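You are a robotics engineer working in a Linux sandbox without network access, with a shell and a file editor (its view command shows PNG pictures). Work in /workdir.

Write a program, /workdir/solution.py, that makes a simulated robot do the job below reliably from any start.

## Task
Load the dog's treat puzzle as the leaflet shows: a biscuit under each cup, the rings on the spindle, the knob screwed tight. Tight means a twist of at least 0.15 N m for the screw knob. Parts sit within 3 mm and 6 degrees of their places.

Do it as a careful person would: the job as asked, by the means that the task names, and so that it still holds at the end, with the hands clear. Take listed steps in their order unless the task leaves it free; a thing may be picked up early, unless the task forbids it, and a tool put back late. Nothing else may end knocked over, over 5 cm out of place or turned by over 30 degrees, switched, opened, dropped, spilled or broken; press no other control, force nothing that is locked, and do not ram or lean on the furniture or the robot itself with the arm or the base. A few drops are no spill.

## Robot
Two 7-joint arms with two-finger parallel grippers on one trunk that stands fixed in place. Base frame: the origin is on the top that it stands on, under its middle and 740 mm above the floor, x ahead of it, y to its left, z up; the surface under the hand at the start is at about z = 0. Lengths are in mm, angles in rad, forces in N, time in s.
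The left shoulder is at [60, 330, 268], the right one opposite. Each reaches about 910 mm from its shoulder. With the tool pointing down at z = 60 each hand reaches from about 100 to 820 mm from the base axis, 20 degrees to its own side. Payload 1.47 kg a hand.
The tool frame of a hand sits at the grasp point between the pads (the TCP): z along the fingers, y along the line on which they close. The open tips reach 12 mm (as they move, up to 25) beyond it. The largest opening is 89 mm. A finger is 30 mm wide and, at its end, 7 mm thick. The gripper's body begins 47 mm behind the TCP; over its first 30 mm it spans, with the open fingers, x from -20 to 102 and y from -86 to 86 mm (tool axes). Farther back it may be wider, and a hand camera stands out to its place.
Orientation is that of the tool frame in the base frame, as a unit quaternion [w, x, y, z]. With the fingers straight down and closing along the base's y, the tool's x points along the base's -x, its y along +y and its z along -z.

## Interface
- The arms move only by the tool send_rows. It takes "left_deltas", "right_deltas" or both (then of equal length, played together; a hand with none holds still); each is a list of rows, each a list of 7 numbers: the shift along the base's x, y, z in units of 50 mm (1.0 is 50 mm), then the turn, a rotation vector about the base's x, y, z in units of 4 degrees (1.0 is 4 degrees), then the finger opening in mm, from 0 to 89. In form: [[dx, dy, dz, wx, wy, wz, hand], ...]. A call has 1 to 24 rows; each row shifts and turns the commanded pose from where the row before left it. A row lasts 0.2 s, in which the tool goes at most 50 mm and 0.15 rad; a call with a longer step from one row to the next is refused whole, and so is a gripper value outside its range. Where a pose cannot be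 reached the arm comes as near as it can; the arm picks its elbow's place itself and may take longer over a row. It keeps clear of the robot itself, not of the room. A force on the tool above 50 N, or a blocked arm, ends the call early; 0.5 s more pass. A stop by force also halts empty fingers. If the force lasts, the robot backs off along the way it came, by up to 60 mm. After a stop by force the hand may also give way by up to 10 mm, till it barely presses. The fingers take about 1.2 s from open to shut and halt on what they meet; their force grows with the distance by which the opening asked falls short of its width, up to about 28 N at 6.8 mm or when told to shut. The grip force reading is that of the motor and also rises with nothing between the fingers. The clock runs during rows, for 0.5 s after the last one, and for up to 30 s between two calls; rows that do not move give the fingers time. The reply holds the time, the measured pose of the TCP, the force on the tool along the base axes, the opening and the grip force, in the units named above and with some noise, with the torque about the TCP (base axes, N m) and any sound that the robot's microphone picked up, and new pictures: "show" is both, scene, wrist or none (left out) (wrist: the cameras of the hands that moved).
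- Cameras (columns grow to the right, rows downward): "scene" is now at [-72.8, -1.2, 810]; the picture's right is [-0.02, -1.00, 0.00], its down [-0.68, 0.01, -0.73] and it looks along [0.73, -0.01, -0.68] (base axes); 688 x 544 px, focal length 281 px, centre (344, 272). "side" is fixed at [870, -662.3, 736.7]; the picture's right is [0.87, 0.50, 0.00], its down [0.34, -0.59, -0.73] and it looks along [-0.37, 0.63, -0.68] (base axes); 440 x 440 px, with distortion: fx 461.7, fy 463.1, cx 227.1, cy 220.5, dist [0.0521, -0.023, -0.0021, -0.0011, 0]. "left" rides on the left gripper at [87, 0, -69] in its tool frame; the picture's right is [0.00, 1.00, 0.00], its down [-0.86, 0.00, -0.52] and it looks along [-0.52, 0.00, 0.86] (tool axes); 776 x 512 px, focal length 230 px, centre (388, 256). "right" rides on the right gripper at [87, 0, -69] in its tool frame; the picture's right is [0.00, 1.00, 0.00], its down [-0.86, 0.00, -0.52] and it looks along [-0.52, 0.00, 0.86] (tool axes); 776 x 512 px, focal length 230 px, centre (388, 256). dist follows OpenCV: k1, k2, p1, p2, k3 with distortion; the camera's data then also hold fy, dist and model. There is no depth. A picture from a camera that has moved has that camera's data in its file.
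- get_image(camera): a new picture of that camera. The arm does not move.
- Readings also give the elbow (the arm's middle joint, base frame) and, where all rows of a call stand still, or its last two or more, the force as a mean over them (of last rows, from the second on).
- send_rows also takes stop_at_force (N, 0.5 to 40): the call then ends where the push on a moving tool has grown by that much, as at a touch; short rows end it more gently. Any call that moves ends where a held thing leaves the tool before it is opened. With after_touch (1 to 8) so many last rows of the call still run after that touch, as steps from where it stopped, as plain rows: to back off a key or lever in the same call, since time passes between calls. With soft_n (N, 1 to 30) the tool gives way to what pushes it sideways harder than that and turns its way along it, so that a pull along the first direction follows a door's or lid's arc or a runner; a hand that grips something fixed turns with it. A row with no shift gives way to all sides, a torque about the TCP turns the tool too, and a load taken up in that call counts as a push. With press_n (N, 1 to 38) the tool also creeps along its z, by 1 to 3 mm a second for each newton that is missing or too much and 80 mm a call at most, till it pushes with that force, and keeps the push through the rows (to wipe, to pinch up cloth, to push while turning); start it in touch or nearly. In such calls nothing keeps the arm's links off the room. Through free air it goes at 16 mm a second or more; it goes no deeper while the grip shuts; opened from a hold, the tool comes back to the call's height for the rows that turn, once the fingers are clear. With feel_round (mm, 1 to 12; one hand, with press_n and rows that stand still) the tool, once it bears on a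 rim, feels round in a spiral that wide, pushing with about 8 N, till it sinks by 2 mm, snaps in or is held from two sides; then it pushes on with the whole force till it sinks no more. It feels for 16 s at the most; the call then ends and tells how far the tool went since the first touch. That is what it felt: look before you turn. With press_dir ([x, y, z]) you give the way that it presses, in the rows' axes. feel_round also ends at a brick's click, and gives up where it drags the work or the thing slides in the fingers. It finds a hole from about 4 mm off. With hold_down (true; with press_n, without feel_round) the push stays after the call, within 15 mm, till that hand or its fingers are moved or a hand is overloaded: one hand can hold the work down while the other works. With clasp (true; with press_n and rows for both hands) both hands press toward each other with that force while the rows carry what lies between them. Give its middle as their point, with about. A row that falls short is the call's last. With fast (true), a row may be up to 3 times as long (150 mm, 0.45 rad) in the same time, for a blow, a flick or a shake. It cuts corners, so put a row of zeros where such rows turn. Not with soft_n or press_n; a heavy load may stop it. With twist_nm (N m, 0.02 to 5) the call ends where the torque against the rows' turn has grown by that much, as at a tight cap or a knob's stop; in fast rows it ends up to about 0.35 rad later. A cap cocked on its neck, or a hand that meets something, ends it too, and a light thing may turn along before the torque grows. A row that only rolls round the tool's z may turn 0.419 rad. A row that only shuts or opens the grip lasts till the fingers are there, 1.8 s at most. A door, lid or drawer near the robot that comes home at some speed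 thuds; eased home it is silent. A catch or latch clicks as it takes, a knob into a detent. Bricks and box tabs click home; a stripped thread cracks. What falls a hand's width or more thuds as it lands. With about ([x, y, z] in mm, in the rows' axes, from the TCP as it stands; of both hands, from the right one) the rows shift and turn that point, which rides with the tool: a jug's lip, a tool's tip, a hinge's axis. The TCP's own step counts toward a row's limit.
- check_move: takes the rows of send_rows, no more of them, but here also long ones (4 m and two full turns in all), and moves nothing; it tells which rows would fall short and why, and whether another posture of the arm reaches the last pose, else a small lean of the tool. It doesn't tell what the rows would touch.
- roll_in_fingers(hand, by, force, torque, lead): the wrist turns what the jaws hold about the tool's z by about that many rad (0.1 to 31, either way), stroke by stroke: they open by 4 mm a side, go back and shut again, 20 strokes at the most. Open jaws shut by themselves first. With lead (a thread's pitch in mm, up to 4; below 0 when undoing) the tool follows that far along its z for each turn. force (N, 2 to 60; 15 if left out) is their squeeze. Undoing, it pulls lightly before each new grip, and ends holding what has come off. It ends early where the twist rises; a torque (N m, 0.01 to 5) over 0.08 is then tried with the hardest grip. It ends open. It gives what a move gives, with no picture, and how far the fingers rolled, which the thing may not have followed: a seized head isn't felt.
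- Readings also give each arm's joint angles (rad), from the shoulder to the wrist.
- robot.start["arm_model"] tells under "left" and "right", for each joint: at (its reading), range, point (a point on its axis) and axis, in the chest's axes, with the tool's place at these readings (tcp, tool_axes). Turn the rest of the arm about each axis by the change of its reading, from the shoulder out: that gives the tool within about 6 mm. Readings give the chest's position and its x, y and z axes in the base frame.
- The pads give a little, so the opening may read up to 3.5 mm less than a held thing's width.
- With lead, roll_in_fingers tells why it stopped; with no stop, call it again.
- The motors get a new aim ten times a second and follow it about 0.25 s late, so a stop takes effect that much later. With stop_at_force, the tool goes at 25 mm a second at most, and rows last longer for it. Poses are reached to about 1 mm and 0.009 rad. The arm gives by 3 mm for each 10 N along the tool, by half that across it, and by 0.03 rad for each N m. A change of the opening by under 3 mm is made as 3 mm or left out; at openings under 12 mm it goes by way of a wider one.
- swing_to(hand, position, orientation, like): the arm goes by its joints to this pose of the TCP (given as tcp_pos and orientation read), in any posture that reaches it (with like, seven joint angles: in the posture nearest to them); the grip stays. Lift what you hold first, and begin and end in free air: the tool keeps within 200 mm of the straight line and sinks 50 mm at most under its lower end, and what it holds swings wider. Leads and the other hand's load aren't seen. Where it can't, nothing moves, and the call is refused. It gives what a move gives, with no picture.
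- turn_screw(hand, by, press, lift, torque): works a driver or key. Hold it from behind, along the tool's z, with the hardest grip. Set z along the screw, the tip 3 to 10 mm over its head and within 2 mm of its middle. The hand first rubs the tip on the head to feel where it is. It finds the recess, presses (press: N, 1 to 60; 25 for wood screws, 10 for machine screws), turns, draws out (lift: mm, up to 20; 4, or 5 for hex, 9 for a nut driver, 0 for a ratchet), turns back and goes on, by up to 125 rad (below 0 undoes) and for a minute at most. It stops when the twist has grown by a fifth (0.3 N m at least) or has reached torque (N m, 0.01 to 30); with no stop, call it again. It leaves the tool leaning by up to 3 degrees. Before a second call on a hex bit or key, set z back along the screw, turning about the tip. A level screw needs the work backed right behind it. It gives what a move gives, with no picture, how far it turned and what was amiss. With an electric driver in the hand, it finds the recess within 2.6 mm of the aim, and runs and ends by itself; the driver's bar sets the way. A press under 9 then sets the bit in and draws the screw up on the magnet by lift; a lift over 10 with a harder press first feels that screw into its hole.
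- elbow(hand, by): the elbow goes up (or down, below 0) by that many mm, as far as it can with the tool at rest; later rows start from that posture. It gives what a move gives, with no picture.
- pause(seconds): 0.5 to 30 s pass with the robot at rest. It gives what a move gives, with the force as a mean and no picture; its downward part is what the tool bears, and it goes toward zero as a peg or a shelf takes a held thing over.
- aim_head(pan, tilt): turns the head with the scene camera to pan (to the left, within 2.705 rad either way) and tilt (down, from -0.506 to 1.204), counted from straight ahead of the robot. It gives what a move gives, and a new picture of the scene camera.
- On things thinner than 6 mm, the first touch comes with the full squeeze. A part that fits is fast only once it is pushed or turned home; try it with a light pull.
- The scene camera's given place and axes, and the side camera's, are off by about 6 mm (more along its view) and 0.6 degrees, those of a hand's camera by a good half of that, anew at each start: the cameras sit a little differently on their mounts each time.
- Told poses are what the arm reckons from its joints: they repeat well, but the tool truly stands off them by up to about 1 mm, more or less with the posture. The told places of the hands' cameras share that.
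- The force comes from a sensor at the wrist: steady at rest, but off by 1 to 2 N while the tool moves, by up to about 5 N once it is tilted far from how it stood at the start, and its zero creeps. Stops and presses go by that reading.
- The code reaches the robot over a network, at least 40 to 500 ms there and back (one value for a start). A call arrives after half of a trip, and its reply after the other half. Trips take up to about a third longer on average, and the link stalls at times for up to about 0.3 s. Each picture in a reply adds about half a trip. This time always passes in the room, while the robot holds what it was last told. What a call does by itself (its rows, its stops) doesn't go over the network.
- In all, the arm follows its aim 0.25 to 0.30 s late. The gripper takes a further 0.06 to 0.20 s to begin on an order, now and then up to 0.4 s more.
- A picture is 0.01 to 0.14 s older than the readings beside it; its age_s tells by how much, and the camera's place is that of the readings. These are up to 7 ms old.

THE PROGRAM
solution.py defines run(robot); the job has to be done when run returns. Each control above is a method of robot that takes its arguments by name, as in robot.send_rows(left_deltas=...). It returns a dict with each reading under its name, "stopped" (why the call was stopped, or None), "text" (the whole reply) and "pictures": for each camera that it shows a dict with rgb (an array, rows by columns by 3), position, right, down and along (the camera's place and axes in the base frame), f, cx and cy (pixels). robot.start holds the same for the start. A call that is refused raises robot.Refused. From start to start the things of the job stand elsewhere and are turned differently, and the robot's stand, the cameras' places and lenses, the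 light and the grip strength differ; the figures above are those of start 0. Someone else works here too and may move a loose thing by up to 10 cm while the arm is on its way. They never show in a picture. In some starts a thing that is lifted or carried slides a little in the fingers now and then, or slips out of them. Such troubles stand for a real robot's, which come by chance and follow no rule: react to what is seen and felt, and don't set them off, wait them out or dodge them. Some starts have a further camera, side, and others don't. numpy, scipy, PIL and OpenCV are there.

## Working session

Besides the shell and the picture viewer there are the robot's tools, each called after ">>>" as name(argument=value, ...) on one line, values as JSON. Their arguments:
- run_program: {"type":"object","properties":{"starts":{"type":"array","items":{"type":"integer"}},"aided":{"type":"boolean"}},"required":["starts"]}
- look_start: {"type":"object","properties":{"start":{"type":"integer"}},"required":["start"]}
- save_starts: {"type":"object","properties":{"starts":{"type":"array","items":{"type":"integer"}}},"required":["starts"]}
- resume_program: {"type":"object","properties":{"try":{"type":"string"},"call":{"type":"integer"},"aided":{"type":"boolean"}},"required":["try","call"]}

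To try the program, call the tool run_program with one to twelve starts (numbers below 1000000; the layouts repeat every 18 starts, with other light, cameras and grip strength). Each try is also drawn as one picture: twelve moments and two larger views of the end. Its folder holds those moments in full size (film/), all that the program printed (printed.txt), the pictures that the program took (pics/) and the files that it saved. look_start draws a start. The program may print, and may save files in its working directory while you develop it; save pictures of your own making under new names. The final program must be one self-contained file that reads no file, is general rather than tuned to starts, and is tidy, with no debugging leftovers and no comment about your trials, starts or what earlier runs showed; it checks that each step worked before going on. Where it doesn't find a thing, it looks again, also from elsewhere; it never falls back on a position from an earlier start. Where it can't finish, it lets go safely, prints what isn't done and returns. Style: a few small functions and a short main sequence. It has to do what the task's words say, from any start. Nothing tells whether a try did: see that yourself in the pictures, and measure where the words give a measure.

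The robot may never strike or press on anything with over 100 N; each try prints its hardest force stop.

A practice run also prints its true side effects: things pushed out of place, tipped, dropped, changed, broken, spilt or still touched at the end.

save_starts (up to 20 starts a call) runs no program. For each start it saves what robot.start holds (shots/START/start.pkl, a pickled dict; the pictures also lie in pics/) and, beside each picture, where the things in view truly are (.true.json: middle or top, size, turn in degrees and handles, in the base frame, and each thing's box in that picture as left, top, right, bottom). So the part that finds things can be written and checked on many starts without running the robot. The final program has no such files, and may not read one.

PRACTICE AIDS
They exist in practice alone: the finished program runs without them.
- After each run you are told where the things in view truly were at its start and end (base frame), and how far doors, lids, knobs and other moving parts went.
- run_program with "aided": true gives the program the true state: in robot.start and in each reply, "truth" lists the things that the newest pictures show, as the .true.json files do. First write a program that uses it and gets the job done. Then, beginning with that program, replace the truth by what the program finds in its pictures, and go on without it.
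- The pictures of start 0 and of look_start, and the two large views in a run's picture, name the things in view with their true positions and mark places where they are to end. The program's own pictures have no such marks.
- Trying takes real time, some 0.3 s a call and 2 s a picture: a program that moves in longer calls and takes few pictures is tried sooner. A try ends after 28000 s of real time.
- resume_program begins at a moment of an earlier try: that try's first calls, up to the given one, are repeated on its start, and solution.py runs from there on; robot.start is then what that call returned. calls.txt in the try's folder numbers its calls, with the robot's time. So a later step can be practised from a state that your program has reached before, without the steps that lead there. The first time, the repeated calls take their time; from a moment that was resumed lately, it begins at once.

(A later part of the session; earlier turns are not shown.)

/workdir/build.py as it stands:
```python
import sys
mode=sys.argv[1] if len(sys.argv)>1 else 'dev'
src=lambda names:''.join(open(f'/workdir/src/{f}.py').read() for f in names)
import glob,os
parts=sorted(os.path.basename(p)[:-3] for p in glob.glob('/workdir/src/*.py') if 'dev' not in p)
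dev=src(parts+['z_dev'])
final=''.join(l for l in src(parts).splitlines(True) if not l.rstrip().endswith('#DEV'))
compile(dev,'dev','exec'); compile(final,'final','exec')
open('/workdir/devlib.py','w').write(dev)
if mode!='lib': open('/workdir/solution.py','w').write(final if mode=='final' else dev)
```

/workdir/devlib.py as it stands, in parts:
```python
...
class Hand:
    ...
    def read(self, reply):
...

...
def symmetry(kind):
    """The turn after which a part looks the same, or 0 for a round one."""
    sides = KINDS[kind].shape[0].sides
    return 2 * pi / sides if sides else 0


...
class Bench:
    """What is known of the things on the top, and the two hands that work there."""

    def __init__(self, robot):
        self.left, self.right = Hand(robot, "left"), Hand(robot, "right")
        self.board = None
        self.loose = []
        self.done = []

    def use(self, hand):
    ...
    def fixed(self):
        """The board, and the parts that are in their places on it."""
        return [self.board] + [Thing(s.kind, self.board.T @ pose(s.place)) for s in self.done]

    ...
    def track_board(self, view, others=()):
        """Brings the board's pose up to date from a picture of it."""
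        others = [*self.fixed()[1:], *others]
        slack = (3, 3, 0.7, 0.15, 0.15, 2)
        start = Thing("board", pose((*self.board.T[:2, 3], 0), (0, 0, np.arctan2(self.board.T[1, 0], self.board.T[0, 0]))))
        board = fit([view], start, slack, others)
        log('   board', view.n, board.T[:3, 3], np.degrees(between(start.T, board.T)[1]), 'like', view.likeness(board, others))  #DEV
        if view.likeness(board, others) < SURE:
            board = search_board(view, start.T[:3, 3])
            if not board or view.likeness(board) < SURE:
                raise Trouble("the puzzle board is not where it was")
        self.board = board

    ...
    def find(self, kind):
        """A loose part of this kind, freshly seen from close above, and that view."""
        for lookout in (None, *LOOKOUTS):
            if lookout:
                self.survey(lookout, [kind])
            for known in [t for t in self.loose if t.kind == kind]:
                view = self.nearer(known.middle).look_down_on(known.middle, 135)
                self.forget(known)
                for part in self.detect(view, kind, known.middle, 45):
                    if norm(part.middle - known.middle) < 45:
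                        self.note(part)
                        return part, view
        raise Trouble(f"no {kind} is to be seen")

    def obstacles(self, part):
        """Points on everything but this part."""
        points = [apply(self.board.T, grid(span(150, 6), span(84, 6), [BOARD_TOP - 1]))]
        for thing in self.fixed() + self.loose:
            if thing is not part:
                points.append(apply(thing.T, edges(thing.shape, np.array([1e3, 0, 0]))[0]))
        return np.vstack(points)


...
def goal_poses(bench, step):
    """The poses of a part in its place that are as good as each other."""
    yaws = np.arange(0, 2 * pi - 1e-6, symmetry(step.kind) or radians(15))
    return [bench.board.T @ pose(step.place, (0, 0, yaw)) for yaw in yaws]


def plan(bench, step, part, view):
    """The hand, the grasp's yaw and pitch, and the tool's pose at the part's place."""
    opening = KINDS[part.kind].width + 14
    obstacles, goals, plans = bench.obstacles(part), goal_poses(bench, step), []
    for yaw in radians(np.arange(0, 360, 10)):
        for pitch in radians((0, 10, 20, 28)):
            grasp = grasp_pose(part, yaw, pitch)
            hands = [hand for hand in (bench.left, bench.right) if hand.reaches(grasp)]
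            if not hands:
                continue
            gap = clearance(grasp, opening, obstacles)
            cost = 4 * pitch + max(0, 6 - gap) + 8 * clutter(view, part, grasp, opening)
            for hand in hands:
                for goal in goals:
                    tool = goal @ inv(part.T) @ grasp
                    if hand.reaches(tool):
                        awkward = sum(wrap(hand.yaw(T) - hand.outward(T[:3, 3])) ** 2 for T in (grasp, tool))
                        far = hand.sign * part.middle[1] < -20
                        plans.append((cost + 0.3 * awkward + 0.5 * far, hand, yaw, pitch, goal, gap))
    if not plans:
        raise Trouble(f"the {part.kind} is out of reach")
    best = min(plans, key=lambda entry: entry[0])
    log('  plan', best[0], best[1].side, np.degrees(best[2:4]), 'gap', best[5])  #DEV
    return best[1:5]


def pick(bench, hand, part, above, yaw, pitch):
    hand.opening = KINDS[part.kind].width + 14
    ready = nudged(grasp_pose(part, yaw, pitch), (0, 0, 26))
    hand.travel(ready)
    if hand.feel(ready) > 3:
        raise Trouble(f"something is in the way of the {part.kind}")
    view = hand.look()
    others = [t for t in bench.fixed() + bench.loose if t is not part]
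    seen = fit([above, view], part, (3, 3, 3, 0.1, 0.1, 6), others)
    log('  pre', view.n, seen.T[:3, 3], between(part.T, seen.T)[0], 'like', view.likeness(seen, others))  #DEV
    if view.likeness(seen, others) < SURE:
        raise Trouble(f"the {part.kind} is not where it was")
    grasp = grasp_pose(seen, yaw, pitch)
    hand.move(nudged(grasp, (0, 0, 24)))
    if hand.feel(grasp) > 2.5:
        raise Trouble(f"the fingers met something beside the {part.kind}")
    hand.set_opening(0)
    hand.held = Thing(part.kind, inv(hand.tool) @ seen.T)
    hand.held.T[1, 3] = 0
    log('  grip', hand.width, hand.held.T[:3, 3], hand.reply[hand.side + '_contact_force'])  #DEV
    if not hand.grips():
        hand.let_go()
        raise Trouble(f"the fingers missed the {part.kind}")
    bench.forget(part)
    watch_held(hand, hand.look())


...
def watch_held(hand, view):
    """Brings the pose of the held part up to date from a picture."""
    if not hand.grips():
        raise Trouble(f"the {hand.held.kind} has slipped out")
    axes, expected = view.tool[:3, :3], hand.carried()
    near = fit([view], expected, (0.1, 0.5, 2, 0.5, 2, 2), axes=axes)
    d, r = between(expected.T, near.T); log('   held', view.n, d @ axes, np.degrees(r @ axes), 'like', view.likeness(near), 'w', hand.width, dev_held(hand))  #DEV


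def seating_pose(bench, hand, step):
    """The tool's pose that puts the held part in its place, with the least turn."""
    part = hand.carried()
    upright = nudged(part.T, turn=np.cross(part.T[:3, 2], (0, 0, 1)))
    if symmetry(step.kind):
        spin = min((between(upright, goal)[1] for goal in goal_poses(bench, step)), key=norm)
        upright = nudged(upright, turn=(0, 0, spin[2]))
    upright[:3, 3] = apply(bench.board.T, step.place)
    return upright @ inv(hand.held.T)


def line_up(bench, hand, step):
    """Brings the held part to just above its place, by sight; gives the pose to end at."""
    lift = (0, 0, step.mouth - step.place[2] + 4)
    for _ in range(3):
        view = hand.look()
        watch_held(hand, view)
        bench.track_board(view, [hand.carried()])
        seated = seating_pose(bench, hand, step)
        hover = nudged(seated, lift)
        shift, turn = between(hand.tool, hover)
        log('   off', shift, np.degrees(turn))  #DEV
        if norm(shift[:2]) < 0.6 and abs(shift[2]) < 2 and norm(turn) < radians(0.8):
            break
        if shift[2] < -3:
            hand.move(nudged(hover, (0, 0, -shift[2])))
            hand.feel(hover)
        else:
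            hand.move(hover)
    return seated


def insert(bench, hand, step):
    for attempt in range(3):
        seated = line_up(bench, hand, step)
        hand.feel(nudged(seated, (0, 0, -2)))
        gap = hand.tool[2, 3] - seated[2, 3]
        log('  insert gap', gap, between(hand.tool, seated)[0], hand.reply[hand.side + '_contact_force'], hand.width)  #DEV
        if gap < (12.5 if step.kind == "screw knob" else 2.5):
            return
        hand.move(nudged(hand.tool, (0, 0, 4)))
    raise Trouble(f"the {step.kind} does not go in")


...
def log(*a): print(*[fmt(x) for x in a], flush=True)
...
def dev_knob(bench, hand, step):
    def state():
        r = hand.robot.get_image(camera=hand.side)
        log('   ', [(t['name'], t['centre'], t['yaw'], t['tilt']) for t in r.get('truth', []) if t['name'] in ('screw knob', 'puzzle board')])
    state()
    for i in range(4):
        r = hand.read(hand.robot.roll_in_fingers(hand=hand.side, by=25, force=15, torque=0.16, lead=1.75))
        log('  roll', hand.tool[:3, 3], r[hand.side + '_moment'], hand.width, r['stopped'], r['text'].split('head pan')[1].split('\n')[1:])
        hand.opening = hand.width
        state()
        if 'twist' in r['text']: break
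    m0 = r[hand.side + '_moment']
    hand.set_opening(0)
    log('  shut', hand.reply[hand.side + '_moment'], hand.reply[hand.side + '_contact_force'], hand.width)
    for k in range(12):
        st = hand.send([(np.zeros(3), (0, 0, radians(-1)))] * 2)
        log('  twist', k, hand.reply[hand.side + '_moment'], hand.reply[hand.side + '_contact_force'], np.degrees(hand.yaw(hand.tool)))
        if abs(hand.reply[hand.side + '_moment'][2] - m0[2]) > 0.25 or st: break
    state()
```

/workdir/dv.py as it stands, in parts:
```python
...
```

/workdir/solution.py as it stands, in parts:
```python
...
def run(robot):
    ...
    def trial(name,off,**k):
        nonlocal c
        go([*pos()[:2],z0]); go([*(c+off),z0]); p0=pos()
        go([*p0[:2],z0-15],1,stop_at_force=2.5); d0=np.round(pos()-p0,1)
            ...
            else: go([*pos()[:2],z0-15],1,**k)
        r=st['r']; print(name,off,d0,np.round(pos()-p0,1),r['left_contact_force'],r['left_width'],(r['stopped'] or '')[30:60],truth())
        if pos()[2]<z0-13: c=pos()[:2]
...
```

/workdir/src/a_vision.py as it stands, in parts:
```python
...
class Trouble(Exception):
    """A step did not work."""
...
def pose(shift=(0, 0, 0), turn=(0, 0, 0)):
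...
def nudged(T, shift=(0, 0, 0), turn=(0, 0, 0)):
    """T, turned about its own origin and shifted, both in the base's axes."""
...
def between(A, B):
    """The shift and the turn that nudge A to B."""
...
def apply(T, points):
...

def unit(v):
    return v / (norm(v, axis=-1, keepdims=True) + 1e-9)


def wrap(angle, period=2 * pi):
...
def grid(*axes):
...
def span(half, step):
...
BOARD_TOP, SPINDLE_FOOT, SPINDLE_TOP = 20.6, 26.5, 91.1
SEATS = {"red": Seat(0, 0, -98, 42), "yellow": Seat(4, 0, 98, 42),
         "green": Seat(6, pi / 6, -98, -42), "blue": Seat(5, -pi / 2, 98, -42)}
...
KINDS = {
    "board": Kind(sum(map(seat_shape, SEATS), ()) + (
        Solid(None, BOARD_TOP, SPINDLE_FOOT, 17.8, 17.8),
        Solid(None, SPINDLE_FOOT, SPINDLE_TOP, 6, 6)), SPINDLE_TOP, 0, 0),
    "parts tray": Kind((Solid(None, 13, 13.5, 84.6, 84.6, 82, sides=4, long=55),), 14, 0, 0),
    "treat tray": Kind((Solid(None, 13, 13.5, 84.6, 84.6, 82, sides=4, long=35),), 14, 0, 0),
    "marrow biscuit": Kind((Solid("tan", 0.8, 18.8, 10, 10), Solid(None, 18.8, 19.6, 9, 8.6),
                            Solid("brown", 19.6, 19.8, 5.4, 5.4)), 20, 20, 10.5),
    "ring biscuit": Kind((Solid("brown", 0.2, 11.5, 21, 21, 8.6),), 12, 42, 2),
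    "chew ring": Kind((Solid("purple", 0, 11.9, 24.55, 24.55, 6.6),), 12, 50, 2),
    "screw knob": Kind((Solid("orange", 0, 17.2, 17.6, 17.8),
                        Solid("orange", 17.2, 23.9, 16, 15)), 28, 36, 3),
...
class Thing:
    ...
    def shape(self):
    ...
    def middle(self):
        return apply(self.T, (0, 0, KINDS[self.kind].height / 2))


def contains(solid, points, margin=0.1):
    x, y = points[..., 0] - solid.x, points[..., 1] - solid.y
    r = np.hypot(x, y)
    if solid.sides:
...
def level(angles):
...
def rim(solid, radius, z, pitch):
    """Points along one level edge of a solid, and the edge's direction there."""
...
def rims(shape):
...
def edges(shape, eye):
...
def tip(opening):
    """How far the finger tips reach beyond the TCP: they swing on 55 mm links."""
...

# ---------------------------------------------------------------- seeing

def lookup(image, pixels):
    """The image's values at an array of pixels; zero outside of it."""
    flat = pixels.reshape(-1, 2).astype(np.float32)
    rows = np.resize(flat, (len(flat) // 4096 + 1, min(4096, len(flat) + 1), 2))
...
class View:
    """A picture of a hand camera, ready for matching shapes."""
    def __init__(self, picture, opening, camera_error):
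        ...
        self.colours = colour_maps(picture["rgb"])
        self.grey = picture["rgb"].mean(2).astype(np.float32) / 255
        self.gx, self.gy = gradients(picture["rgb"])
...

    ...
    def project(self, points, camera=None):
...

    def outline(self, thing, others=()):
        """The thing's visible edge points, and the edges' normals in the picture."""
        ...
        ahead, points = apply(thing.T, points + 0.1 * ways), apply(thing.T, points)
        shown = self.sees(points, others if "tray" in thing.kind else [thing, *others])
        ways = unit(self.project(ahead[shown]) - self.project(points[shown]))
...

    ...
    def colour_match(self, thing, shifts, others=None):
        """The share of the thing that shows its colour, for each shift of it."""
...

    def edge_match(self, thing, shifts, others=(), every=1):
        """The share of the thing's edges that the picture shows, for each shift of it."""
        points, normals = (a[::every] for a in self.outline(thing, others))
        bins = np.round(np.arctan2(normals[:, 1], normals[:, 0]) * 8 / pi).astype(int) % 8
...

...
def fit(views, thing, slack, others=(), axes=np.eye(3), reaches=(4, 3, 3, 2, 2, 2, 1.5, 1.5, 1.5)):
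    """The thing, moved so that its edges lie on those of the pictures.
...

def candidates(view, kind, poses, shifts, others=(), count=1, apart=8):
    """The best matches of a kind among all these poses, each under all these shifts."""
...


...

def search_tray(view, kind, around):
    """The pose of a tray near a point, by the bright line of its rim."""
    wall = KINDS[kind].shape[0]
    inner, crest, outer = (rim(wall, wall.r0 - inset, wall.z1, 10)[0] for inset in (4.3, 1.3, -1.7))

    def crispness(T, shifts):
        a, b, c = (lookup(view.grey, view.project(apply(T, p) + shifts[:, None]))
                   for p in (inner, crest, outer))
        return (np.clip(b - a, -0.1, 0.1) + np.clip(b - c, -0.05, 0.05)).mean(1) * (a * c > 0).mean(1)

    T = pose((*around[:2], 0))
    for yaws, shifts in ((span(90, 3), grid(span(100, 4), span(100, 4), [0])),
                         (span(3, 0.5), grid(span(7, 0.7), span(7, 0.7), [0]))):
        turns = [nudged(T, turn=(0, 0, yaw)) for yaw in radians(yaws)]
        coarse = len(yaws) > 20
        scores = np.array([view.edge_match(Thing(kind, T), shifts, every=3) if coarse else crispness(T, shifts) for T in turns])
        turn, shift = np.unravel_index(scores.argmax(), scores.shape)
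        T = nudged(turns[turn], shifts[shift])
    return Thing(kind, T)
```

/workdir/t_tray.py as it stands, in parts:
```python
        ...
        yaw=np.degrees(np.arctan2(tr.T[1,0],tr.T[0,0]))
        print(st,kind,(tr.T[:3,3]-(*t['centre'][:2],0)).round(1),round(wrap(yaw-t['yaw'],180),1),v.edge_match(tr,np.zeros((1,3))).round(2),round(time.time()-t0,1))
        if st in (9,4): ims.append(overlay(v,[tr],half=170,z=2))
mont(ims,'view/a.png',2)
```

```bash
cd /workdir && python3 - <<'E'
p='src/a_vision.py'; s=open(p).read()
i=s.index('def search_tray')
s=s[:i]+'''def search_tray(view, kind, around):
    """The pose of a tray near a point, by the bright line of its rim, or None."""
    wall = KINDS[kind].shape[0]
    crest = rim(wall, (wall.r0 + wall.bore) / 2, wall.z1, 10)[0]
    lines = cv2.GaussianBlur(view.grey, (0, 0), 0.7) / cv2.GaussianBlur(view.grey, (0, 0), 2) - 1
    lines = np.clip(lines / 0.08, 0, 1)
    T = pose((*around[:2], 0))
    for image, yaws, shifts in ((cv2.dilate(lines, np.ones((5, 5))), span(90, 2), span(100, 4)),
                                (lines, span(3, 0.5), span(7, 0.7))):
        turns = [nudged(T, turn=(0, 0, yaw)) for yaw in radians(yaws)]
        shifts = grid(shifts, shifts, [0])
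        scores = np.array([lookup(image, view.project(apply(T, crest) + shifts[:, None])).mean(1)
                           for T in turns])
        turn, shift = np.unravel_index(scores.argmax(), scores.shape)
        T = nudged(turns[turn], shifts[shift])
    log('   tray', kind, T[:3, 3], scores.max())  #DEV
    return Thing(kind, T) if scores.max() > 0.25 else None
'''
s=s.replace('''picture["rgb"].mean(2).astype(np.float32) / 255''','''picture["rgb"].mean(2).astype(np.float32) + 1''')
s=s.replace(', others=(), every=1):',', others=()):').replace('(a[::every] for a in self.outline(thing, others))','self.outline(thing, others)')
s=s.replace('''others if "tray" in thing.kind else [thing, *others]''','[thing, *others]')
open(p,'w').write(s)
E
python3 build.py lib; sed -i "s/,v.edge_match(tr,np.zeros((1,3))).round(2)//; s/    if st in (9,4)/    if 0 and st in (9,4)/; s/^mont.*//" t_tray.py; python3 t_tray.py | paste - - | cut -c1-150
```

```text
   tray parts tray [509.00 276.70 0.00] 0.83	0 parts tray [ 1.  -0.3  0. ] 0.0 0.6
   tray treat tray [500.30 -357.00 0.00] 0.94	0 treat tray [ 0.3 -1.   0. ] 0.5 0.6
   tray parts tray [491.00 274.30 0.00] 0.97	1 parts tray [1.  2.3 0. ] 0.0 0.6
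   tray treat tray [469.70 -335.60 0.00] 1.00	1 treat tray [1.7 0.4 0. ] 0.0 0.6
   tray parts tray [480.00 271.40 0.00] 0.91	3 parts tray [1.  0.4 0. ] -0.5 0.6
   tray treat tray [455.30 -343.30 0.00] 0.98	3 treat tray [ 0.3 -0.3  0. ] -0.5 0.6
   tray parts tray [477.00 273.10 0.00] 0.94	4 parts tray [1.  1.1 0. ] 0.5 0.6
   tray treat tray [510.30 -356.00 0.00] 1.00	4 treat tray [ 0.3 -1.   0. ] 0.0 0.6
   tray parts tray [526.00 270.70 0.00] 0.70	5 parts tray [ 1.  -0.3  0. ] 0.5 0.6
   tray treat tray [506.20 -325.00 0.00] 0.46	5 treat tray [-41.8  -1.    0. ] -1.0 0.6
   tray parts tray [541.70 273.60 0.00] 0.68	6 parts tray [1.7 1.6 0. ] 0.5 0.6
   tray treat tray [529.70 -377.40 0.00] 0.77	6 treat tray [1.7 1.6 0. ] 0.0 0.6
   tray parts tray [551.70 225.10 0.00] 0.61	7 parts tray [-2.3  1.1  0. ] 0.0 0.6
   tray treat tray [584.10 -398.60 0.00] 0.55	7 treat tray [-0.9  0.4  0. ] -0.5 0.6
   tray parts tray [524.00 273.90 0.00] 0.80	8 parts tray [1.  0.9 0. ] 0.5 0.6
   tray treat tray [505.30 -338.60 0.00] 0.97	8 treat tray [0.3 0.4 0. ] 0.5 0.6
   tray parts tray [504.30 276.00 0.00] 0.95	9 parts tray [ 0.3 -1.   0. ] 0.0 0.6
   tray treat tray [488.00 -355.60 0.00] 0.99	9 treat tray [1.  0.4 0. ] 0.0 0.6
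   tray parts tray [490.30 272.90 0.00] 0.97	10 parts tray [0.3 0.9 0. ] 0.0 0.6
   tray treat tray [470.60 -354.60 0.00] 0.99	10 treat tray [-0.4  0.4  0. ] -0.5 0.6
   tray parts tray [537.10 225.00 0.00] 0.65	11 parts tray [-0.9 -1.   0. ] 0.5 0.6
   tray treat tray [493.00 -412.90 0.00] 0.49	11 treat tray [-47.   -2.9   0. ] 0.0 0.6
   tray parts tray [551.00 224.60 0.00] 0.60	12 parts tray [1.  1.6 0. ] 0.0 0.6
   tray treat tray [568.30 -399.60 0.00] 0.62	12 treat tray [0.3 0.4 0. ] -0.5 0.6
```

```bash
cd /workdir && cp -r src src_old1 && python3 - <<'E'
p='src/a_vision.py'; s=open(p).read()
i=s.index('def candidates'); j=s.index('def search_tray')
s=s[:i]+'''def candidates(views, kind, poses, shifts, others=(), count=1):
    """The best matches of a kind among all these poses, each under all these shifts."""
    colours = [np.min([view.colour_match(Thing(kind, T), shifts) for view in views], 0) for T in poses]
    least = max(0.1, 0.6 * np.max(colours))
    scored = []
    for T, colour in zip(poses, colours):
        likely = np.flatnonzero(colour > least)
        patches = np.round(shifts[likely] / 50)
        for patch in np.unique(patches, axis=0):
            among = likely[(patches == patch).all(1)]
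            middle = shifts[among].mean(0)
            score = colour[among] * sum(view.edge_match(
                Thing(kind, nudged(T, middle)), shifts[among] - middle, others) for view in views)
            scored.append((score.max(), Thing(kind, nudged(T, shifts[among[score.argmax()]]))))
    best = []
    for _, thing in sorted(scored, key=lambda entry: -entry[0]):
        if len(best) < count and all(norm(thing.middle - b.middle) > 18 for b in best):
            best.append(thing)
    return best


def search_board(view, around):
    """The board's pose in one picture, with no trust in the camera's place, or None."""
    turns = [pose((*around[:2], 0), (0, 0, yaw)) for yaw in np.arange(0, 2 * pi, radians(4))]
    for rough in candidates([view], "board", turns, grid(span(200, 5), span(200, 5), [0])):
        turns = [nudged(rough.T, turn=(0, 0, yaw)) for yaw in radians(span(3, 1))]
        for board in candidates([view], "board", turns, grid(span(4, 1), span(4, 1), span(10, 2))):
            board = fit([view], board, (10, 10, 10, 1, 1, 3))
            return board if view.likeness(board) > SURE else None


'''+s[j:]
s=s.replace('''# ---------------------------------------------------------------- seeing
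''','''# ---------------------------------------------------------------- seeing

SURE = 0.42             # the likeness from which a thing counts as seen

''')
s=s.replace('''def unit(v):''','''def tilt(T):
    return np.arccos(np.clip(T[2, 2], -1, 1))


def upright(T):
    """T, turned the shortest way till its z points up."""
    return nudged(T, turn=unit(np.cross(T[:3, 2], (0, 0, 1))) * tilt(T))


def unit(v):''')
s=s.replace('''        return apply(self.T, (0, 0, KINDS[self.kind].height / 2))
''','''        return apply(self.T, (0, 0, KINDS[self.kind].height / 2))

    def turned(self, turn):
        """The pose after a turn about the middle."""
        return pose(self.middle, turn) @ pose(-self.middle) @ self.T
''')
open(p,'w').write(s)
E
cat > src/b_hand.py <<'E'


# ---------------------------------------------------------------- the hands

DOWN = pose(turn=(0, pi, 0))
CLEAR = 120             # what is higher than this passes over everything on the top
NEAREST = 370           # a searching hand keeps this far out, away from the leaflet
LIGHT_GRIP = 5.5        # N, for biscuits


def tool_pose(position, yaw, pitch=0):
    """Fingers down; at yaw 0 the camera is on the robot's side, and pitch leans them its way."""
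    return pose(position, (0, 0, yaw)) @ DOWN @ pose(turn=(0, pitch, 0))


class Hand:
    def __init__(self, robot, side):
        self.robot, self.side = robot, side
        self.sign = 1 if side == "left" else -1
        self.shoulder = np.array([60, 330 * self.sign, 268])
        self.camera_error = np.eye(4)
        self.opening = 89
        self.held = None        # the held part, with its pose in the tool frame
        self.source = None      # the pose that it was taken from
        self.offset = 0         # from the told TCP to the one that the camera's place implies
        self.read(robot.start)
        told = View(robot.start["pictures"][side], self.opening, self.camera_error).tool
        self.offset, self.tool = told[:3, 3] - self.tool[:3, 3], told

    def read(self, reply):
        w, x, y, z = reply[f"{self.side}_orientation"]
        self.tool = pose(np.add(reply[f"{self.side}_tcp_pos"], self.offset),
                         Rotation.from_quat((x, y, z, w)).as_rotvec())
        self.width = reply[f"{self.side}_width"]
        self.squeeze = reply[f"{self.side}_grasp_force"]
        self.twist = reply[f"{self.side}_moment"][2]
        self.reply = reply
        return reply

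    def send(self, steps, **options):
        """Plays (shift, turn) steps; tells whether they were stopped."""
        rows = [np.r_[np.divide(shift, 50), np.degrees(turn) / 4, self.opening].tolist()
                for shift, turn in steps]
        for first in range(0, len(rows), 24):
            deltas = {f"{self.side}_deltas": rows[first:first + 24]}
            if self.read(self.robot.send_rows(**deltas, **options))["stopped"]:
                log('   stop', self.reply['stopped'][:90], self.tool[:3, 3], self.reply[self.side + '_contact_force'])  #DEV
                return True
        return False

    def rest(self, rows=1, **options):
        self.send([(np.zeros(3), np.zeros(3))] * rows, **options)

    def look(self):
        self.rest(show="wrist")
        view = View(self.reply["pictures"][self.side], self.width, self.camera_error)
        self.tool = view.tool
        view.n = dev_record(self)  #DEV
        return view

    def set_opening(self, opening):
        self.opening = float(np.clip(opening, 0, 89))
        self.rest()

    def yaw(self, tool):
        """The tool's yaw, counted within the range of this hand's wrist."""
        middle = self.sign * radians(155)
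        return middle + wrap(np.arctan2(-tool[0, 1], tool[1, 1]) - middle)

    def outward(self, point):
        """The yaw that puts the camera on the side away from the shoulder."""
        x, y = point[:2] - self.shoulder[:2]
        return self.sign * np.clip(pi + self.sign * np.arctan2(y, x), radians(110), radians(200))

    def reaches(self, tool):
        """Whether the arm gets there with a bent elbow and the wrist well within its range."""
        axis = tool[:3, 2]
        flange = tool[:3, 3] - 247 * axis
        inward = self.shoulder - flange
        wrist = flange + 76 * unit(inward - (inward @ axis) * axis)
        return (200 < norm(wrist - self.shoulder) < 600 and self.sign * tool[1, 3] > -250
                and radians(55) < self.sign * self.yaw(tool) < radians(255))

    def steps(self, start, goal, stride):
        swing = self.yaw(goal) - self.yaw(start)
        shift, lean = between(start, nudged(goal, turn=(0, 0, -swing)))
        count = int(max(norm(shift) / stride, (abs(swing) + norm(lean)) / 0.14)) + 1
        way = [nudged(nudged(start, k * shift, k * lean), turn=(0, 0, k * swing))
               for k in np.linspace(0, 1, count + 1)]
        return [between(a, b) for a, b in zip(way, way[1:])]

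    def move(self, *goals):
        way = zip((self.tool, *goals), goals)
        if self.send([step for start, goal in way for step in self.steps(start, goal, 40)]):
            raise Trouble(f"the {self.side} arm was stopped: {self.reply['stopped']}")

    def feel(self, goal, stride=1.2):
        """Goes slowly to the goal or to a touch; tells how far short it stayed."""
        self.send(self.steps(self.tool, goal, stride), stop_at_force=3 if stride < 2 else 4)
        return norm(between(self.tool, goal)[0])

    def carried(self, tool=None):
        return Thing(self.held.kind, (self.tool if tool is None else tool) @ self.held.T)

    def raised(self, tool, clear=CLEAR):
        """The pose, lifted till the fingers and their load are above a height."""
        points = [apply(tool, [(x, 0, 25) for x in (-15, 15)])]
        if self.held:
            points += [apply(self.carried(tool).T, p) for p, _ in rims(self.held.shape)]
        return nudged(tool, (0, 0, max(0, clear - np.vstack(points)[:, 2].min())))

    def travel(self, goal, clear=CLEAR):
        """Up, and across to above the goal."""
        self.move(self.raised(self.tool, clear), self.raised(goal, clear))

    def viewpoint(self, point, height):
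        """The pose in which the camera looks down on a point."""
        yaw = self.outward(np.asarray(point))
        x, y, _ = point + 58 * level(np.array(yaw))
        return tool_pose((max(x, NEAREST), y, height), yaw, radians(20))

    def park(self):
        goal = tool_pose((430, 420 * self.sign, 230), self.sign * radians(160))
        if norm(between(self.tool, goal)[0]) > 5:
            self.travel(goal)

    def grip(self, kind):
        """Shuts firmly on a part, or on a biscuit with just a few newtons."""
        if "biscuit" not in kind:
            return self.set_opening(KINDS[kind].width - 10)
        asked = KINDS[kind].width - 2.7
        for _ in range(4):
            self.set_opening(asked)
            self.rest()
            log('   squeeze', asked, self.width, self.squeeze)  #DEV
            if abs(self.squeeze - LIGHT_GRIP) < 2:
                return
            self.set_opening(asked + 7)
            asked += np.clip((self.squeeze - LIGHT_GRIP) / 2.4, -1.5, 1.5)

    def grips(self):
        return self.squeeze > 1.2 and abs(self.width - KINDS[self.held.kind].width) < 6

    def let_go(self, spare=12):
        """Opens a little and rises."""
        self.set_opening(max(self.width, self.opening) + spare)
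        self.held = None
        self.move(self.raised(self.tool))


def reconcile(views, boards):
    """The camera's error and the board that best explain where each view shows the board."""
    landmarks = grid((-98, 98), (-42, 42), (BOARD_TOP, 60))
    seen = [view.project(apply(board.T, landmarks)) for view, board in zip(views, boards)]

    def unpack(x):
        return pose(x[:3], x[3:6]), pose((x[6], x[7], 0), (0, 0, x[8]))

    def misfit(x):
        error, T = unpack(x)
        return np.concatenate([x[:3] / 6, x[3:6] / 0.012] + [
            (view.project(apply(T, landmarks), view.told @ error) - pixels).ravel()
            for view, pixels in zip(views, seen)])

    T = boards[-1].T
    guess = np.r_[np.zeros(6), T[:2, 3], np.arctan2(T[1, 0], T[0, 0])]
    solved = least_squares(misfit, guess, x_scale="jac", loss="soft_l1", f_scale=0.5)
    log('calibrated', solved.x[:3], np.degrees(solved.x[3:6]), 'board', solved.x[6:8], np.degrees(solved.x[8]), 'rms', solved.fun[6:].reshape(len(views), -1).std(1))  #DEV
    if np.abs(solved.fun[6:]).mean() > 1.5:
        raise Trouble("the views of the puzzle board disagree")
    error, T = unpack(solved.x)
    return error, Thing("board", T)


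def calibrate(hand, around):
    """Finds the board, and from several views of it the camera's true place on the hand."""
    views, boards = [], []
    for yaw, height in ((70, 190), (130, 145), (190, 190), (240, 145)):
        hand.travel(tool_pose((*around[:2], height), hand.sign * radians(yaw)))
        view = hand.look()
        board = search_board(view, around)
        log('calib', view.n, board and (board.T[:3, 3], view.likeness(board)))  #DEV
        if board:
            around = board.T[:3, 3]
            views.append(view)
            boards.append(board)
    if len(views) < 3:
        raise Trouble("the puzzle board is not to be seen")
    for _ in range(3):
        hand.camera_error, board = reconcile(views, boards)
        for view in views:
            view.camera = view.told @ hand.camera_error
        boards = [fit([view], board, (3, 3, 3, 0.5, 0.5, 1)) for view in views]
    return board
E
cat > src/c_task.py <<'E'


# ---------------------------------------------------------------- the work top

# place: the foot of the part in the board's frame; mouth: the height where it
# enters; proud: how far above its place it may stay till it is screwed down.
Step = namedtuple("Step", "kind place mouth proud", defaults=(0,))
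BISCUITS = [Step("marrow biscuit", (s.x, s.y, BOARD_TOP), BOARD_TOP + 5) for s in SEATS.values()]
CUPS = [Step(f"{c} cup", (s.x, s.y, BOARD_TOP), BOARD_TOP + 8) for c, s in SEATS.items()]
RINGS = [Step(kind, (0, 0, SPINDLE_FOOT + 12 * n), SPINDLE_TOP)
         for n, kind in enumerate(("ring biscuit", "chew ring") * 2)]
KNOB = Step("screw knob", (0, 0, SPINDLE_FOOT + 48), SPINDLE_TOP, 9)
LEAFLET = [*BISCUITS, *CUPS, *RINGS, KNOB]

LOOKOUTS = {"parts tray": (520, 260, 0), "treat tray": (520, -360, 0)}
ELSEWHERE = [(x, y, 0) for x in (450, 650) for y in (-50, -330, 230)]
LEANS = [radians(angle) * level(np.array(way)) for angle in (10, 20) for way in np.arange(8) * pi / 4]


def symmetry(kind):
    """The turn after which a part looks the same, or 0 for a round one."""
    sides = KINDS[kind].shape[0].sides
    return 2 * pi / sides if sides else 0


def resting_poses(kind):
    yaws = np.arange(0, symmetry(kind), radians(9)) if symmetry(kind) else [0]
    return [pose(turn=(0, 0, yaw)) for yaw in yaws]


def locate(views, guess, others, rise=4):
    """The part as the views show it, near the guess or up to rise above it, or None."""
    def likeness(part):
        return np.mean([view.likeness(part, others) for view in views])

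    slack = (3, 3, 3, 3, 3, 6)
    part = fit(views, guess, slack, others)
    if likeness(part) < SURE + 0.1:
        poses = [guess.T] + [guess.turned(lean) for lean in LEANS]
        shifts = grid(span(6, 2), span(6, 2), np.arange(-4, rise + 2, 2))
        found = [fit(views, rough, slack, others)
                 for rough in candidates(views, guess.kind, poses, shifts, others)]
        part = max([part, *found], key=likeness)
    log('   locate', [v.n for v in views], part.kind, part.T[:3, 3], 'moved', between(guess.T, part.T)[0], 'tilt', np.degrees(tilt(part.T)), 'like', [v.likeness(part, others) for v in views], dev_true(part))  #DEV
    return part if likeness(part) > SURE else None


class Bench:
    """What is known of the things on the top, and the two hands that work there."""

    def __init__(self, robot):
        self.hands = Hand(robot, "left"), Hand(robot, "right")
        self.hand = self.hands[0]
        self.board = None
        self.trays, self.loose, self.done = [], [], []

    def use(self, hand):
        """Makes this hand the working one, with the other out of its way."""
        for other in self.hands:
            if other is not hand:
                other.park()
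        self.hand = hand
        return hand

    def look_down_on(self, point, height):
        """A view from straight above, by the working hand if it gets there."""
        hand = self.hand
        if not hand.reaches(hand.viewpoint(point, height)):
            hand = self.use(self.hands[int(point[1] < 0)])
        hand.travel(hand.viewpoint(point, height))
        return hand.look()

    def look_twice(self, point):
        """Two close views, from either side of a point."""
        sides = sorted((point + (0, 45, 0), point - (0, 45, 0)), key=lambda p: -abs(p[1]))
        return [self.look_down_on(side, 150) for side in sides]

    def placed(self, step):
        return Thing(step.kind, self.board.T @ pose(step.place))

    def fixed(self):
        """The board, and the parts that are in their places on it."""
        return [self.board] + [self.placed(step) for step in self.done]

    def floor(self, points):
        """The height of what lies under these points: the board, a tray or the top."""
        heights = np.zeros(len(points))
        for thing in [*self.trays, self.board]:
            half, top = (150, BOARD_TOP) if thing is self.board else (85 + thing.shape[0].long, 4)
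            heights[(np.abs(apply(inv(thing.T), points)[:, :2]) < (half, 85)).all(1)] = top
        return heights

    def obstacles(self, part):
        """Points on everything but this part."""
        points = [apply(self.board.T, grid(span(150, 6), span(84, 6), [BOARD_TOP]))]
        for thing in self.fixed() + self.trays + self.loose:
            points.append(apply(thing.T, edges(thing.shape, np.array([1e3, 0, 0]))[0]))
        points = np.vstack(points)
        return points[norm(points[:, :2] - part.middle[:2], axis=1) > KINDS[part.kind].width / 2 - 3]

    def track_board(self, views, others=()):
        """Brings the board's pose up to date from pictures of it."""
        others, T = [*self.fixed()[1:], *others], self.board.T
        start = Thing("board", nudged(upright(T), (0, 0, -T[2, 3])))
        board = fit(views, start, (3, 3, 0.7, 0.15, 0.15, 2), others)
        log('   board', views[0].n, board.T[:3, 3], np.degrees(between(start.T, board.T)[1]), 'like', views[0].likeness(board, others))  #DEV
        if views[0].likeness(board, others) < SURE:
            board = search_board(views[0], T[:3, 3])
        if not board:
            raise Trouble("the puzzle board is not where it was")
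        self.board = board

    def note(self, part):
        """Makes this the first of the loose parts, in place of what was thought to be there."""
        self.forget(part)
        self.loose.insert(0, part)

    def forget(self, part):
        self.loose = [t for t in self.loose if norm(t.middle - part.middle) > 15]

    def scan(self, view, kind, around):
        """What looks like a loose part of a kind, the likest first; notes the sure ones."""
        spots = grid(span(210, 3), span(210, 3), [0]) + (*around[:2], 0)
        spots[:, 2] = self.floor(spots)
        fixed, found = self.fixed(), []
        for rough in candidates([view], kind, resting_poses(kind), spots, fixed, 8):
            part = fit([view], rough, (3, 3, 2, 0.1, 0.1, 6), fixed)
            likeness = view.likeness(part, fixed)
            if likeness > 0.25: log('   cand', view.n, kind, part.T[:3, 3], likeness, dev_true(part))  #DEV
            if likeness > 0.6 * SURE and all(norm(part.middle - t.middle) > 16 for t in fixed):
                found.append((likeness, part))
        found.sort(key=lambda entry: entry[0])
        for likeness, part in found:
            if likeness > SURE:
                self.note(part)
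        return [part for _, part in found[::-1]]

    def survey(self):
        """Finds the board, the trays and the parts, and calibrates both cameras on the way."""
        around = (500, -50)
        for hand, (name, lookout) in zip(self.hands, LOOKOUTS.items()):
            self.board = calibrate(self.use(hand), around)
            around = self.board.T[:3, 3]
            view = self.look_down_on(lookout, 195)
            self.trays += filter(None, [search_tray(view, name, lookout)])
            for kind in dict.fromkeys(step.kind for step in LEAFLET):
                if ("biscuit" in kind) == (name == "treat tray"):
                    self.scan(view, kind, lookout)

    def guesses(self, kind):
        """Where a part may be: as last seen, then near there, then anywhere on the top."""
        known = [t for t in self.loose if t.kind == kind][:1]
        yield from known
        for lookout in [*(t.middle for t in known), *LOOKOUTS.values(), *ELSEWHERE]:
            yield from self.scan(self.look_down_on(lookout, 195), kind, lookout)[:3]

    def find(self, kind):
        """A loose part of this kind, freshly seen from two sides, and these views."""
        for guess in self.guesses(kind):
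            self.forget(guess)
            views = self.look_twice(guess.middle)
            part = locate(views, guess, self.fixed() + self.loose)
            if part:
                if tilt(part.T) < radians(6):
                    part = fit(views, Thing(kind, upright(part.T)), (3, 3, 3, 0.1, 0.1, 6), self.fixed())
                self.loose.insert(0, part)
                return part, views
        raise Trouble(f"no {kind} is to be seen")


# ---------------------------------------------------------------- picking

# aside: the tool's offset along its x; spare: how much wider than the part it opens.
Grasp = namedtuple("Grasp", "yaw pitch aside spare", defaults=(0, 0, 14))


def grasp_pose(part, grasp):
    kind = KINDS[part.kind]
    height = kind.hold + (15 - grasp.aside) * np.sin(grasp.pitch)
    tips = tool_pose(apply(part.T, (0, 0, height)), grasp.yaw, grasp.pitch)
    return tips @ pose((grasp.aside, 0, -tip(kind.width)))


def grasp_cost(part, grasp, obstacles):
    """Low for a deep and central grasp that keeps the hand clear of the obstacles."""
    width = KINDS[part.kind].width
    x, y, z = apply(inv(grasp_pose(part, grasp)), obstacles).T
    end, half, gap = tip(width), (width + grasp.spare) / 2, 50
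    for back, front, side, low in ((-15, 15, half + 7, end), (-15, 15, half + 14, end - 14),
                                   (-19, 19, half + 30, end - 37), (-20, 102, 86, -47)):
        out = np.array([np.maximum(back - x, x - front), np.abs(y) - side, z - low])
        gap = np.min(norm(np.maximum(out, 0), axis=0) + np.minimum(out.max(0), 0), initial=gap)
    grasp_cost.gap = gap  #DEV
    shallow = (15 - grasp.aside) * np.sin(grasp.pitch)
    return (10 * np.exp(-gap / 3) + (grasp.aside / 12) ** 2 + (14 - grasp.spare) / 10
            + 3 * grasp.pitch + shallow / 4)


def goal_poses(bench, step):
    """The poses of a part in its place that are as good as each other."""
    yaws = np.arange(0, 2 * pi - 1e-6, symmetry(step.kind) or radians(15))
    return [bench.board.T @ pose(step.place, (0, 0, yaw)) for yaw in yaws]


def routes(bench, step, part, grasp):
    """The hands and goals that this grasp allows, with how awkward each is."""
    start = grasp_pose(part, grasp)
    for hand in bench.hands:
        for goal in goal_poses(bench, step) if hand.reaches(start) else ():
            end = goal @ inv(part.T) @ start
            if hand.reaches(end):
                turns = [wrap(hand.yaw(T) - hand.outward(T[:3, 3])) for T in (start, end)]
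                yield 0.3 * norm(turns) ** 2 + 0.5 * (hand.sign * part.middle[1] < -20), hand, goal


def plan(bench, step, part):
    """The best hand, grasp and goal for bringing the part to its place."""
    obstacles = bench.obstacles(part)
    obstacles = obstacles[(norm(obstacles - part.middle, axis=1) < 160) & (obstacles[:, 2] > part.T[2, 3] + 1)]
    plans = []
    for yaw, pitch in radians(grid(np.arange(0, 360, 7.5), (0, 10, 20, 28))):
        route = min(routes(bench, step, part, Grasp(yaw, pitch)), key=lambda r: r[0], default=None)
        if route:
            grasps = [Grasp(yaw, pitch, *more) for more in grid((-16, -10, -5, 0, 5, 10, 16), (7, 14))]
            plans += [(route[0] + grasp_cost(part, g, obstacles), route[1], g, route[2]) for g in grasps]
    if not plans:
        raise Trouble(f"the {part.kind} is out of reach")
    best = min(plans, key=lambda entry: entry[0]); grasp_cost(part, best[2], obstacles); log('  plan', best[0], best[1].side, np.degrees(best[2][:2]), best[2][2:], 'gap', grasp_cost.gap)  #DEV
    return min(plans, key=lambda entry: entry[0])[1:]


def reach_for(bench, part, views, grasp):
    """Lowers the open fingers round a part; gives the part as it was seen on the way."""
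    hand = bench.hand
    hand.opening = KINDS[part.kind].width + grasp.spare
    ready = nudged(grasp_pose(part, grasp), (0, 0, 26))
    hand.travel(ready)
    if hand.feel(ready, 4) > 3:
        raise Trouble(f"something is in the way of the {part.kind}")
    view = hand.look()
    others = [t for t in bench.fixed() + bench.loose if norm(t.middle - part.middle) > 8]
    seen = fit([*views, view], part, (3, 3, 3, 0.1, 0.1, 6), others)
    log('  pre', view.n, seen.T[:3, 3], between(part.T, seen.T)[0], 'like', view.likeness(seen, others), dev_true(seen))  #DEV
    if view.likeness(seen, others) < 0.8 * SURE:
        raise Trouble(f"the {part.kind} is not where it was")
    goal = grasp_pose(seen, grasp)
    hand.move(nudged(goal, (0, 0, 24)))
    if hand.feel(goal) > 2.5:
        raise Trouble(f"the fingers met something beside the {part.kind}")
    return seen


def pick(bench, part, views, grasp):
    hand = bench.hand
    seen = reach_for(bench, part, views, grasp)
    hand.grip(part.kind)
    T = inv(hand.tool) @ seen.T
    T = nudged(T, (0, -T[1, 3], 0), np.cross(T[:3, 2], T[:3, 2] * (1, 0, 1)))   # the jaws centre it
    hand.held, hand.source = Thing(part.kind, T), seen.T
    bench.forget(part)
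    log('  grip', hand.width, hand.squeeze, hand.held.T[:3, 3], hand.reply[hand.side + '_contact_force'])  #DEV
    if not hand.grips():
        raise Trouble(f"the fingers missed the {part.kind}")


# ---------------------------------------------------------------- placing

def watch_held(hand, view):
    """Checks that the part is still held, and follows it where it slid in the fingers."""
    if not hand.grips():
        raise Trouble(f"the {hand.held.kind} has slipped out")
    axes, expected = view.tool[:3, :3], hand.carried()
    slack = (0.1, 0.5, 2, 0.5, 2, 2)
    part = fit([view], expected, slack, axes=axes)
    near = part  #DEV
    swivels = [expected.turned(angle * axes[:, 1]) for angle in radians(span(24, 4))]
    for rough in candidates([view], part.kind, swivels, np.outer(span(10, 0.7), axes[:, 2])):
        slid = fit([view], rough, slack, axes=axes)
        if view.likeness(slid) > view.likeness(part) + 0.08:
            part = slid
    shift, turn = between(expected.T, part.T)
    log('   held', view.n, shift @ axes, np.degrees(turn @ axes), 'like', view.likeness(near), view.likeness(part), 'w', hand.width, hand.squeeze, dev_held(hand))  #DEV
    if norm(shift) > 1.5 or norm(turn) > radians(4):
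        hand.held = Thing(part.kind, inv(view.tool) @ part.T)


def seating_pose(bench, step):
    """The tool's pose that puts the held part in its place, with the least turn."""
    T = upright(bench.hand.carried().T)
    if symmetry(step.kind):
        spin = min((between(T, goal)[1] for goal in goal_poses(bench, step)), key=norm)
        T = nudged(T, turn=(0, 0, spin[2]))
    T[:3, 3] = bench.placed(step).T[:3, 3]
    return T @ inv(bench.hand.held.T)


def line_up(bench, step):
    """Brings the held part to just above its place, by sight; gives the pose to end at."""
    hand = bench.hand
    for _ in range(3):
        view = hand.look()
        watch_held(hand, view)
        bench.track_board([view], [hand.carried()])
        seated = seating_pose(bench, step)
        hover = nudged(seated, (0, 0, step.mouth - step.place[2] + 5))
        shift, turn = between(hand.tool, hover)
        log('   off', shift, np.degrees(turn))  #DEV
        if norm(shift[:2]) < 0.6 and abs(shift[2]) < 2 and norm(turn) < radians(0.8):
            break
        hand.move(nudged(hover, (0, 0, max(0, -shift[2]))))
        if shift[2] < -2:
            hand.feel(hover, 4)
    return seated


def insert(bench, step):
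    """Lowers the held part till it bears in its place."""
    hand = bench.hand

    def blocked(seated):
        hand.feel(nudged(seated, (0, 0, -2)))
        log('  insert gap', hand.tool[2, 3] - seated[2, 3], between(hand.tool, seated)[0], hand.reply[hand.side + '_contact_force'], hand.width, hand.squeeze)  #DEV
        return hand.tool[2, 3] - seated[2, 3] > step.proud + 3.5

    for _ in range(3):
        seated = line_up(bench, step)
        if not blocked(seated):
            return
        if "biscuit" not in step.kind:
            hand.rest(2, press_n=4, feel_round=3, press_dir=[0, 0, -1])
            log('  felt', hand.reply['text'].split('head pan')[1].split('\n')[1:])  #DEV
            seated[:2, 3] = hand.tool[:2, 3]
            if not blocked(seated):
                return
        hand.move(nudged(hand.tool, (0, 0, 4)))
    raise Trouble(f"the {step.kind} does not go in")


def headroom(bench, part, goal):
    """The height at which a part is carried clear of what stands near its way."""
    points = bench.obstacles(part)
    way = np.linspace(part.T[:2, 3], goal[:2, 3], 30)
    near = norm(points[:, None, :2] - way, axis=2).min(1) < KINDS[part.kind].width / 2 + 45
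    return np.max(points[near, 2], initial=30) + 15


def load(bench, step):
    """Brings a part from where it lies to its place."""
    part, views = bench.find(step.kind)
    hand, grasp, goal = plan(bench, step, part)
    bench.use(hand)
    pick(bench, part, views, grasp)
    hand.travel(goal @ inv(hand.held.T), headroom(bench, part, goal))
    insert(bench, step)
    hand.let_go()


def empty_hand(bench):
    """Sets a held part back where it came from, or notes where it was lost."""
    hand = bench.hand
    if hand.held:
        if hand.grips():
            back = hand.source @ inv(hand.held.T)
            hand.travel(back)
            if hand.feel(nudged(back, (0, 0, 8)), 4) < 3:
                hand.feel(nudged(back, (0, 0, -2)))
        bench.loose.insert(0, hand.carried())
        hand.let_go(7)


def in_place(bench, step):
    """Whether the step's part is seen in its place. One that sits askew is noted as loose."""
    views = bench.look_twice(bench.placed(step).middle)
    bench.track_board(views, [bench.placed(step)])
    expected = bench.placed(step)
    others = [t for t in bench.fixed() if norm(t.T[:3, 3] - expected.T[:3, 3]) > 1]
    guess = Thing(step.kind, nudged(expected.T, (0, 0, step.proud)))
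    part = locate(views, guess, others, step.mouth - step.place[2])
    if not part:
        return False
    shift = part.middle - expected.middle
    log('  check', shift, np.degrees(tilt(part.T)))  #DEV
    if norm(shift[:2]) < 2.8 and -3 < shift[2] < 1.2 * step.proud + 2.5 and tilt(part.T) < radians(5):
        bench.forget(part)
        return True
    bench.note(part)
    return False


def complete(bench, step):
    for _ in range(5):
        log('STEP', step.kind, step.place, _, 't', bench.hand.reply['clock'])  #DEV
        try:
            load(bench, step)
        except Trouble as trouble:
            print(f"Trying again, as {trouble}.")
            log('TROUBLE', trouble); dev_truth(bench.hand)  #DEV
            empty_hand(bench)
        if in_place(bench, step):
            return bench.done.append(step)
    raise Trouble(f"the {step.kind} could not be put in its place")


# ---------------------------------------------------------------- the knob

TIGHT = 0.2             # N m


def bears_twist(hand):
    """Grips the knob and turns it on in small steps; tells whether it then bears TIGHT."""
    slack = hand.twist
    hand.grip(KNOB.kind)
    for _ in range(15):
        hand.send([(np.zeros(3), (0, 0, radians(-0.8)))] + [(np.zeros(3), np.zeros(3))] * 2)
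        log('  twist', hand.twist - slack, hand.reply[hand.side + '_contact_force'], np.degrees(hand.yaw(hand.tool)), hand.width)  #DEV
        if hand.twist - slack > TIGHT:
            return True
    return False


def screw_down(bench):
    """Turns the knob till it stops; tells whether it is tight."""
    views = bench.look_twice(bench.placed(KNOB).middle)
    guess = Thing(KNOB.kind, nudged(bench.placed(KNOB).T, (0, 0, 6)))
    knob = locate(views, guess, bench.fixed()[:-1], 8)
    if not knob:
        raise Trouble("the screw knob is not on the spindle")
    hand = bench.use(bench.hands[int(knob.middle[1] < 0)])
    reach_for(bench, Thing(KNOB.kind, upright(knob.T)), views, Grasp(hand.outward(knob.middle)))
    for _ in range(5):
        reply = hand.read(hand.robot.roll_in_fingers(hand=hand.side, by=25, force=15, torque=TIGHT, lead=1.75))
        log('  roll', hand.tool[:3, 3], reply[hand.side + '_moment'], hand.width, reply['stopped'], reply['text'].split('head pan')[1].split('\n')[1:])  #DEV
        if reply["stopped"]:
            break
    tight = bears_twist(hand)
    hand.let_go()
    return tight


def tighten(bench):
    for _ in range(3):
        if screw_down(bench) and in_place(bench, KNOB._replace(proud=0)):
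            return
    raise Trouble("the screw knob does not get tight")


# ---------------------------------------------------------------- the job

def clear_hands(bench):
    for retreat in (lambda: empty_hand(bench), *(hand.park for hand in bench.hands)):
        try:
            retreat()
        except (Trouble, bench.hand.robot.Refused) as trouble:
            print(f"While clearing the hands: {trouble}.")


def run(robot):
    bench = Bench(robot)
    try:
        bench.survey()
        for step in LEAFLET:
            complete(bench, step)
        tighten(bench)
        for step in CUPS:
            if not in_place(bench, step):
                bench.done.remove(step)
                complete(bench, step)
        print("The puzzle is loaded and its knob is tight.")
    except (Trouble, robot.Refused) as trouble:
        left = [step.kind for step in LEAFLET if step not in bench.done]
        print(f"Stopped, as {trouble}. Not done: {', '.join(left + ['the knob checked tight'])}.")
    clear_hands(bench)
    log('END', bench.hand.reply['clock'])  #DEV
E
cat > src/z_dev.py <<'E'


import pickle, os
np.set_printoptions(precision=2, suppress=True, linewidth=200)
_n = [0]
_truth = [[]]
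def fmt(x):
    if isinstance(x, (tuple, list)): return '(' + ' '.join(fmt(y) for y in x) + ')'
    if isinstance(x, np.ndarray): return '[' + ' '.join(f'{y:.2f}' for y in x.ravel()) + ']'
    return f'{x:.2f}' if isinstance(x, (float, np.floating)) else str(x)
def log(*a):
    if __name__ == 'devlib': return print(*[fmt(x) for x in a], flush=True)
    with open('log.txt', 'a') as f: print(*[fmt(x) for x in a], file=f)
def dev_record(hand):
    _n[0] += 1
    _truth[0] = hand.reply.get('truth', [])
    r = dict(hand.reply); r['pictures'] = {k: {**p, 'rgb': cv2.imencode('.png', p['rgb'])[1]} for k, p in r['pictures'].items()}
    pickle.dump(dict(reply=r, side=hand.side, err=hand.camera_error, held=hand.held and (hand.held.kind, hand.held.T)), open(f'v{_n[0]:03d}.pkl', 'wb'))
    return f'v{_n[0]}'
def dev_truth(hand):
    if 'truth' in hand.reply:
        for t in hand.robot.get_image(camera='scene')['truth']:
            if t['tilt']: log('   TRUTH', t['name'], t['centre'], t['yaw'], t['tilt'])
def dev_true(c, axes=np.eye(3)):
    ts = [t for t in _truth[0] if t['name'].replace(' puzzle', '') == c.kind]
    if not ts: return ''
    t = min(ts, key=lambda t: norm(np.array(t['centre']) - c.middle))
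    return 'TRUE ' + fmt((np.array(t['centre']) - c.middle) @ axes) + f" tilt {t['tilt']}"
def dev_held(hand):
    return dev_true(hand.carried(), hand.tool[:3, :3])
E
python3 build.py && df -h /workdir | tail -1 && du -sh runs && grep -n "twist" runs/007_start0/printed.txt | cut -c1-160 | head; grep -rn "feel_round" runs/012_start9/solution.py | head -3
```

```text
/dev/vda        252G  3.2G   78G   4% /
1.6G	runs
259:  roll [492.92 -82.60 103.20] (0.06 -0.03 0.00) 53.20 the twist at the wrist rose to the torque asked for (fingers rolled: 2.304 strokes: 3 stopped: the twi
262:  twist 0 (0.07 0.00 0.36) (-1.00 0.10 0.00) 5.96
28:        trial('feel',np.array(off),press_n=4,feel_round=3)
```

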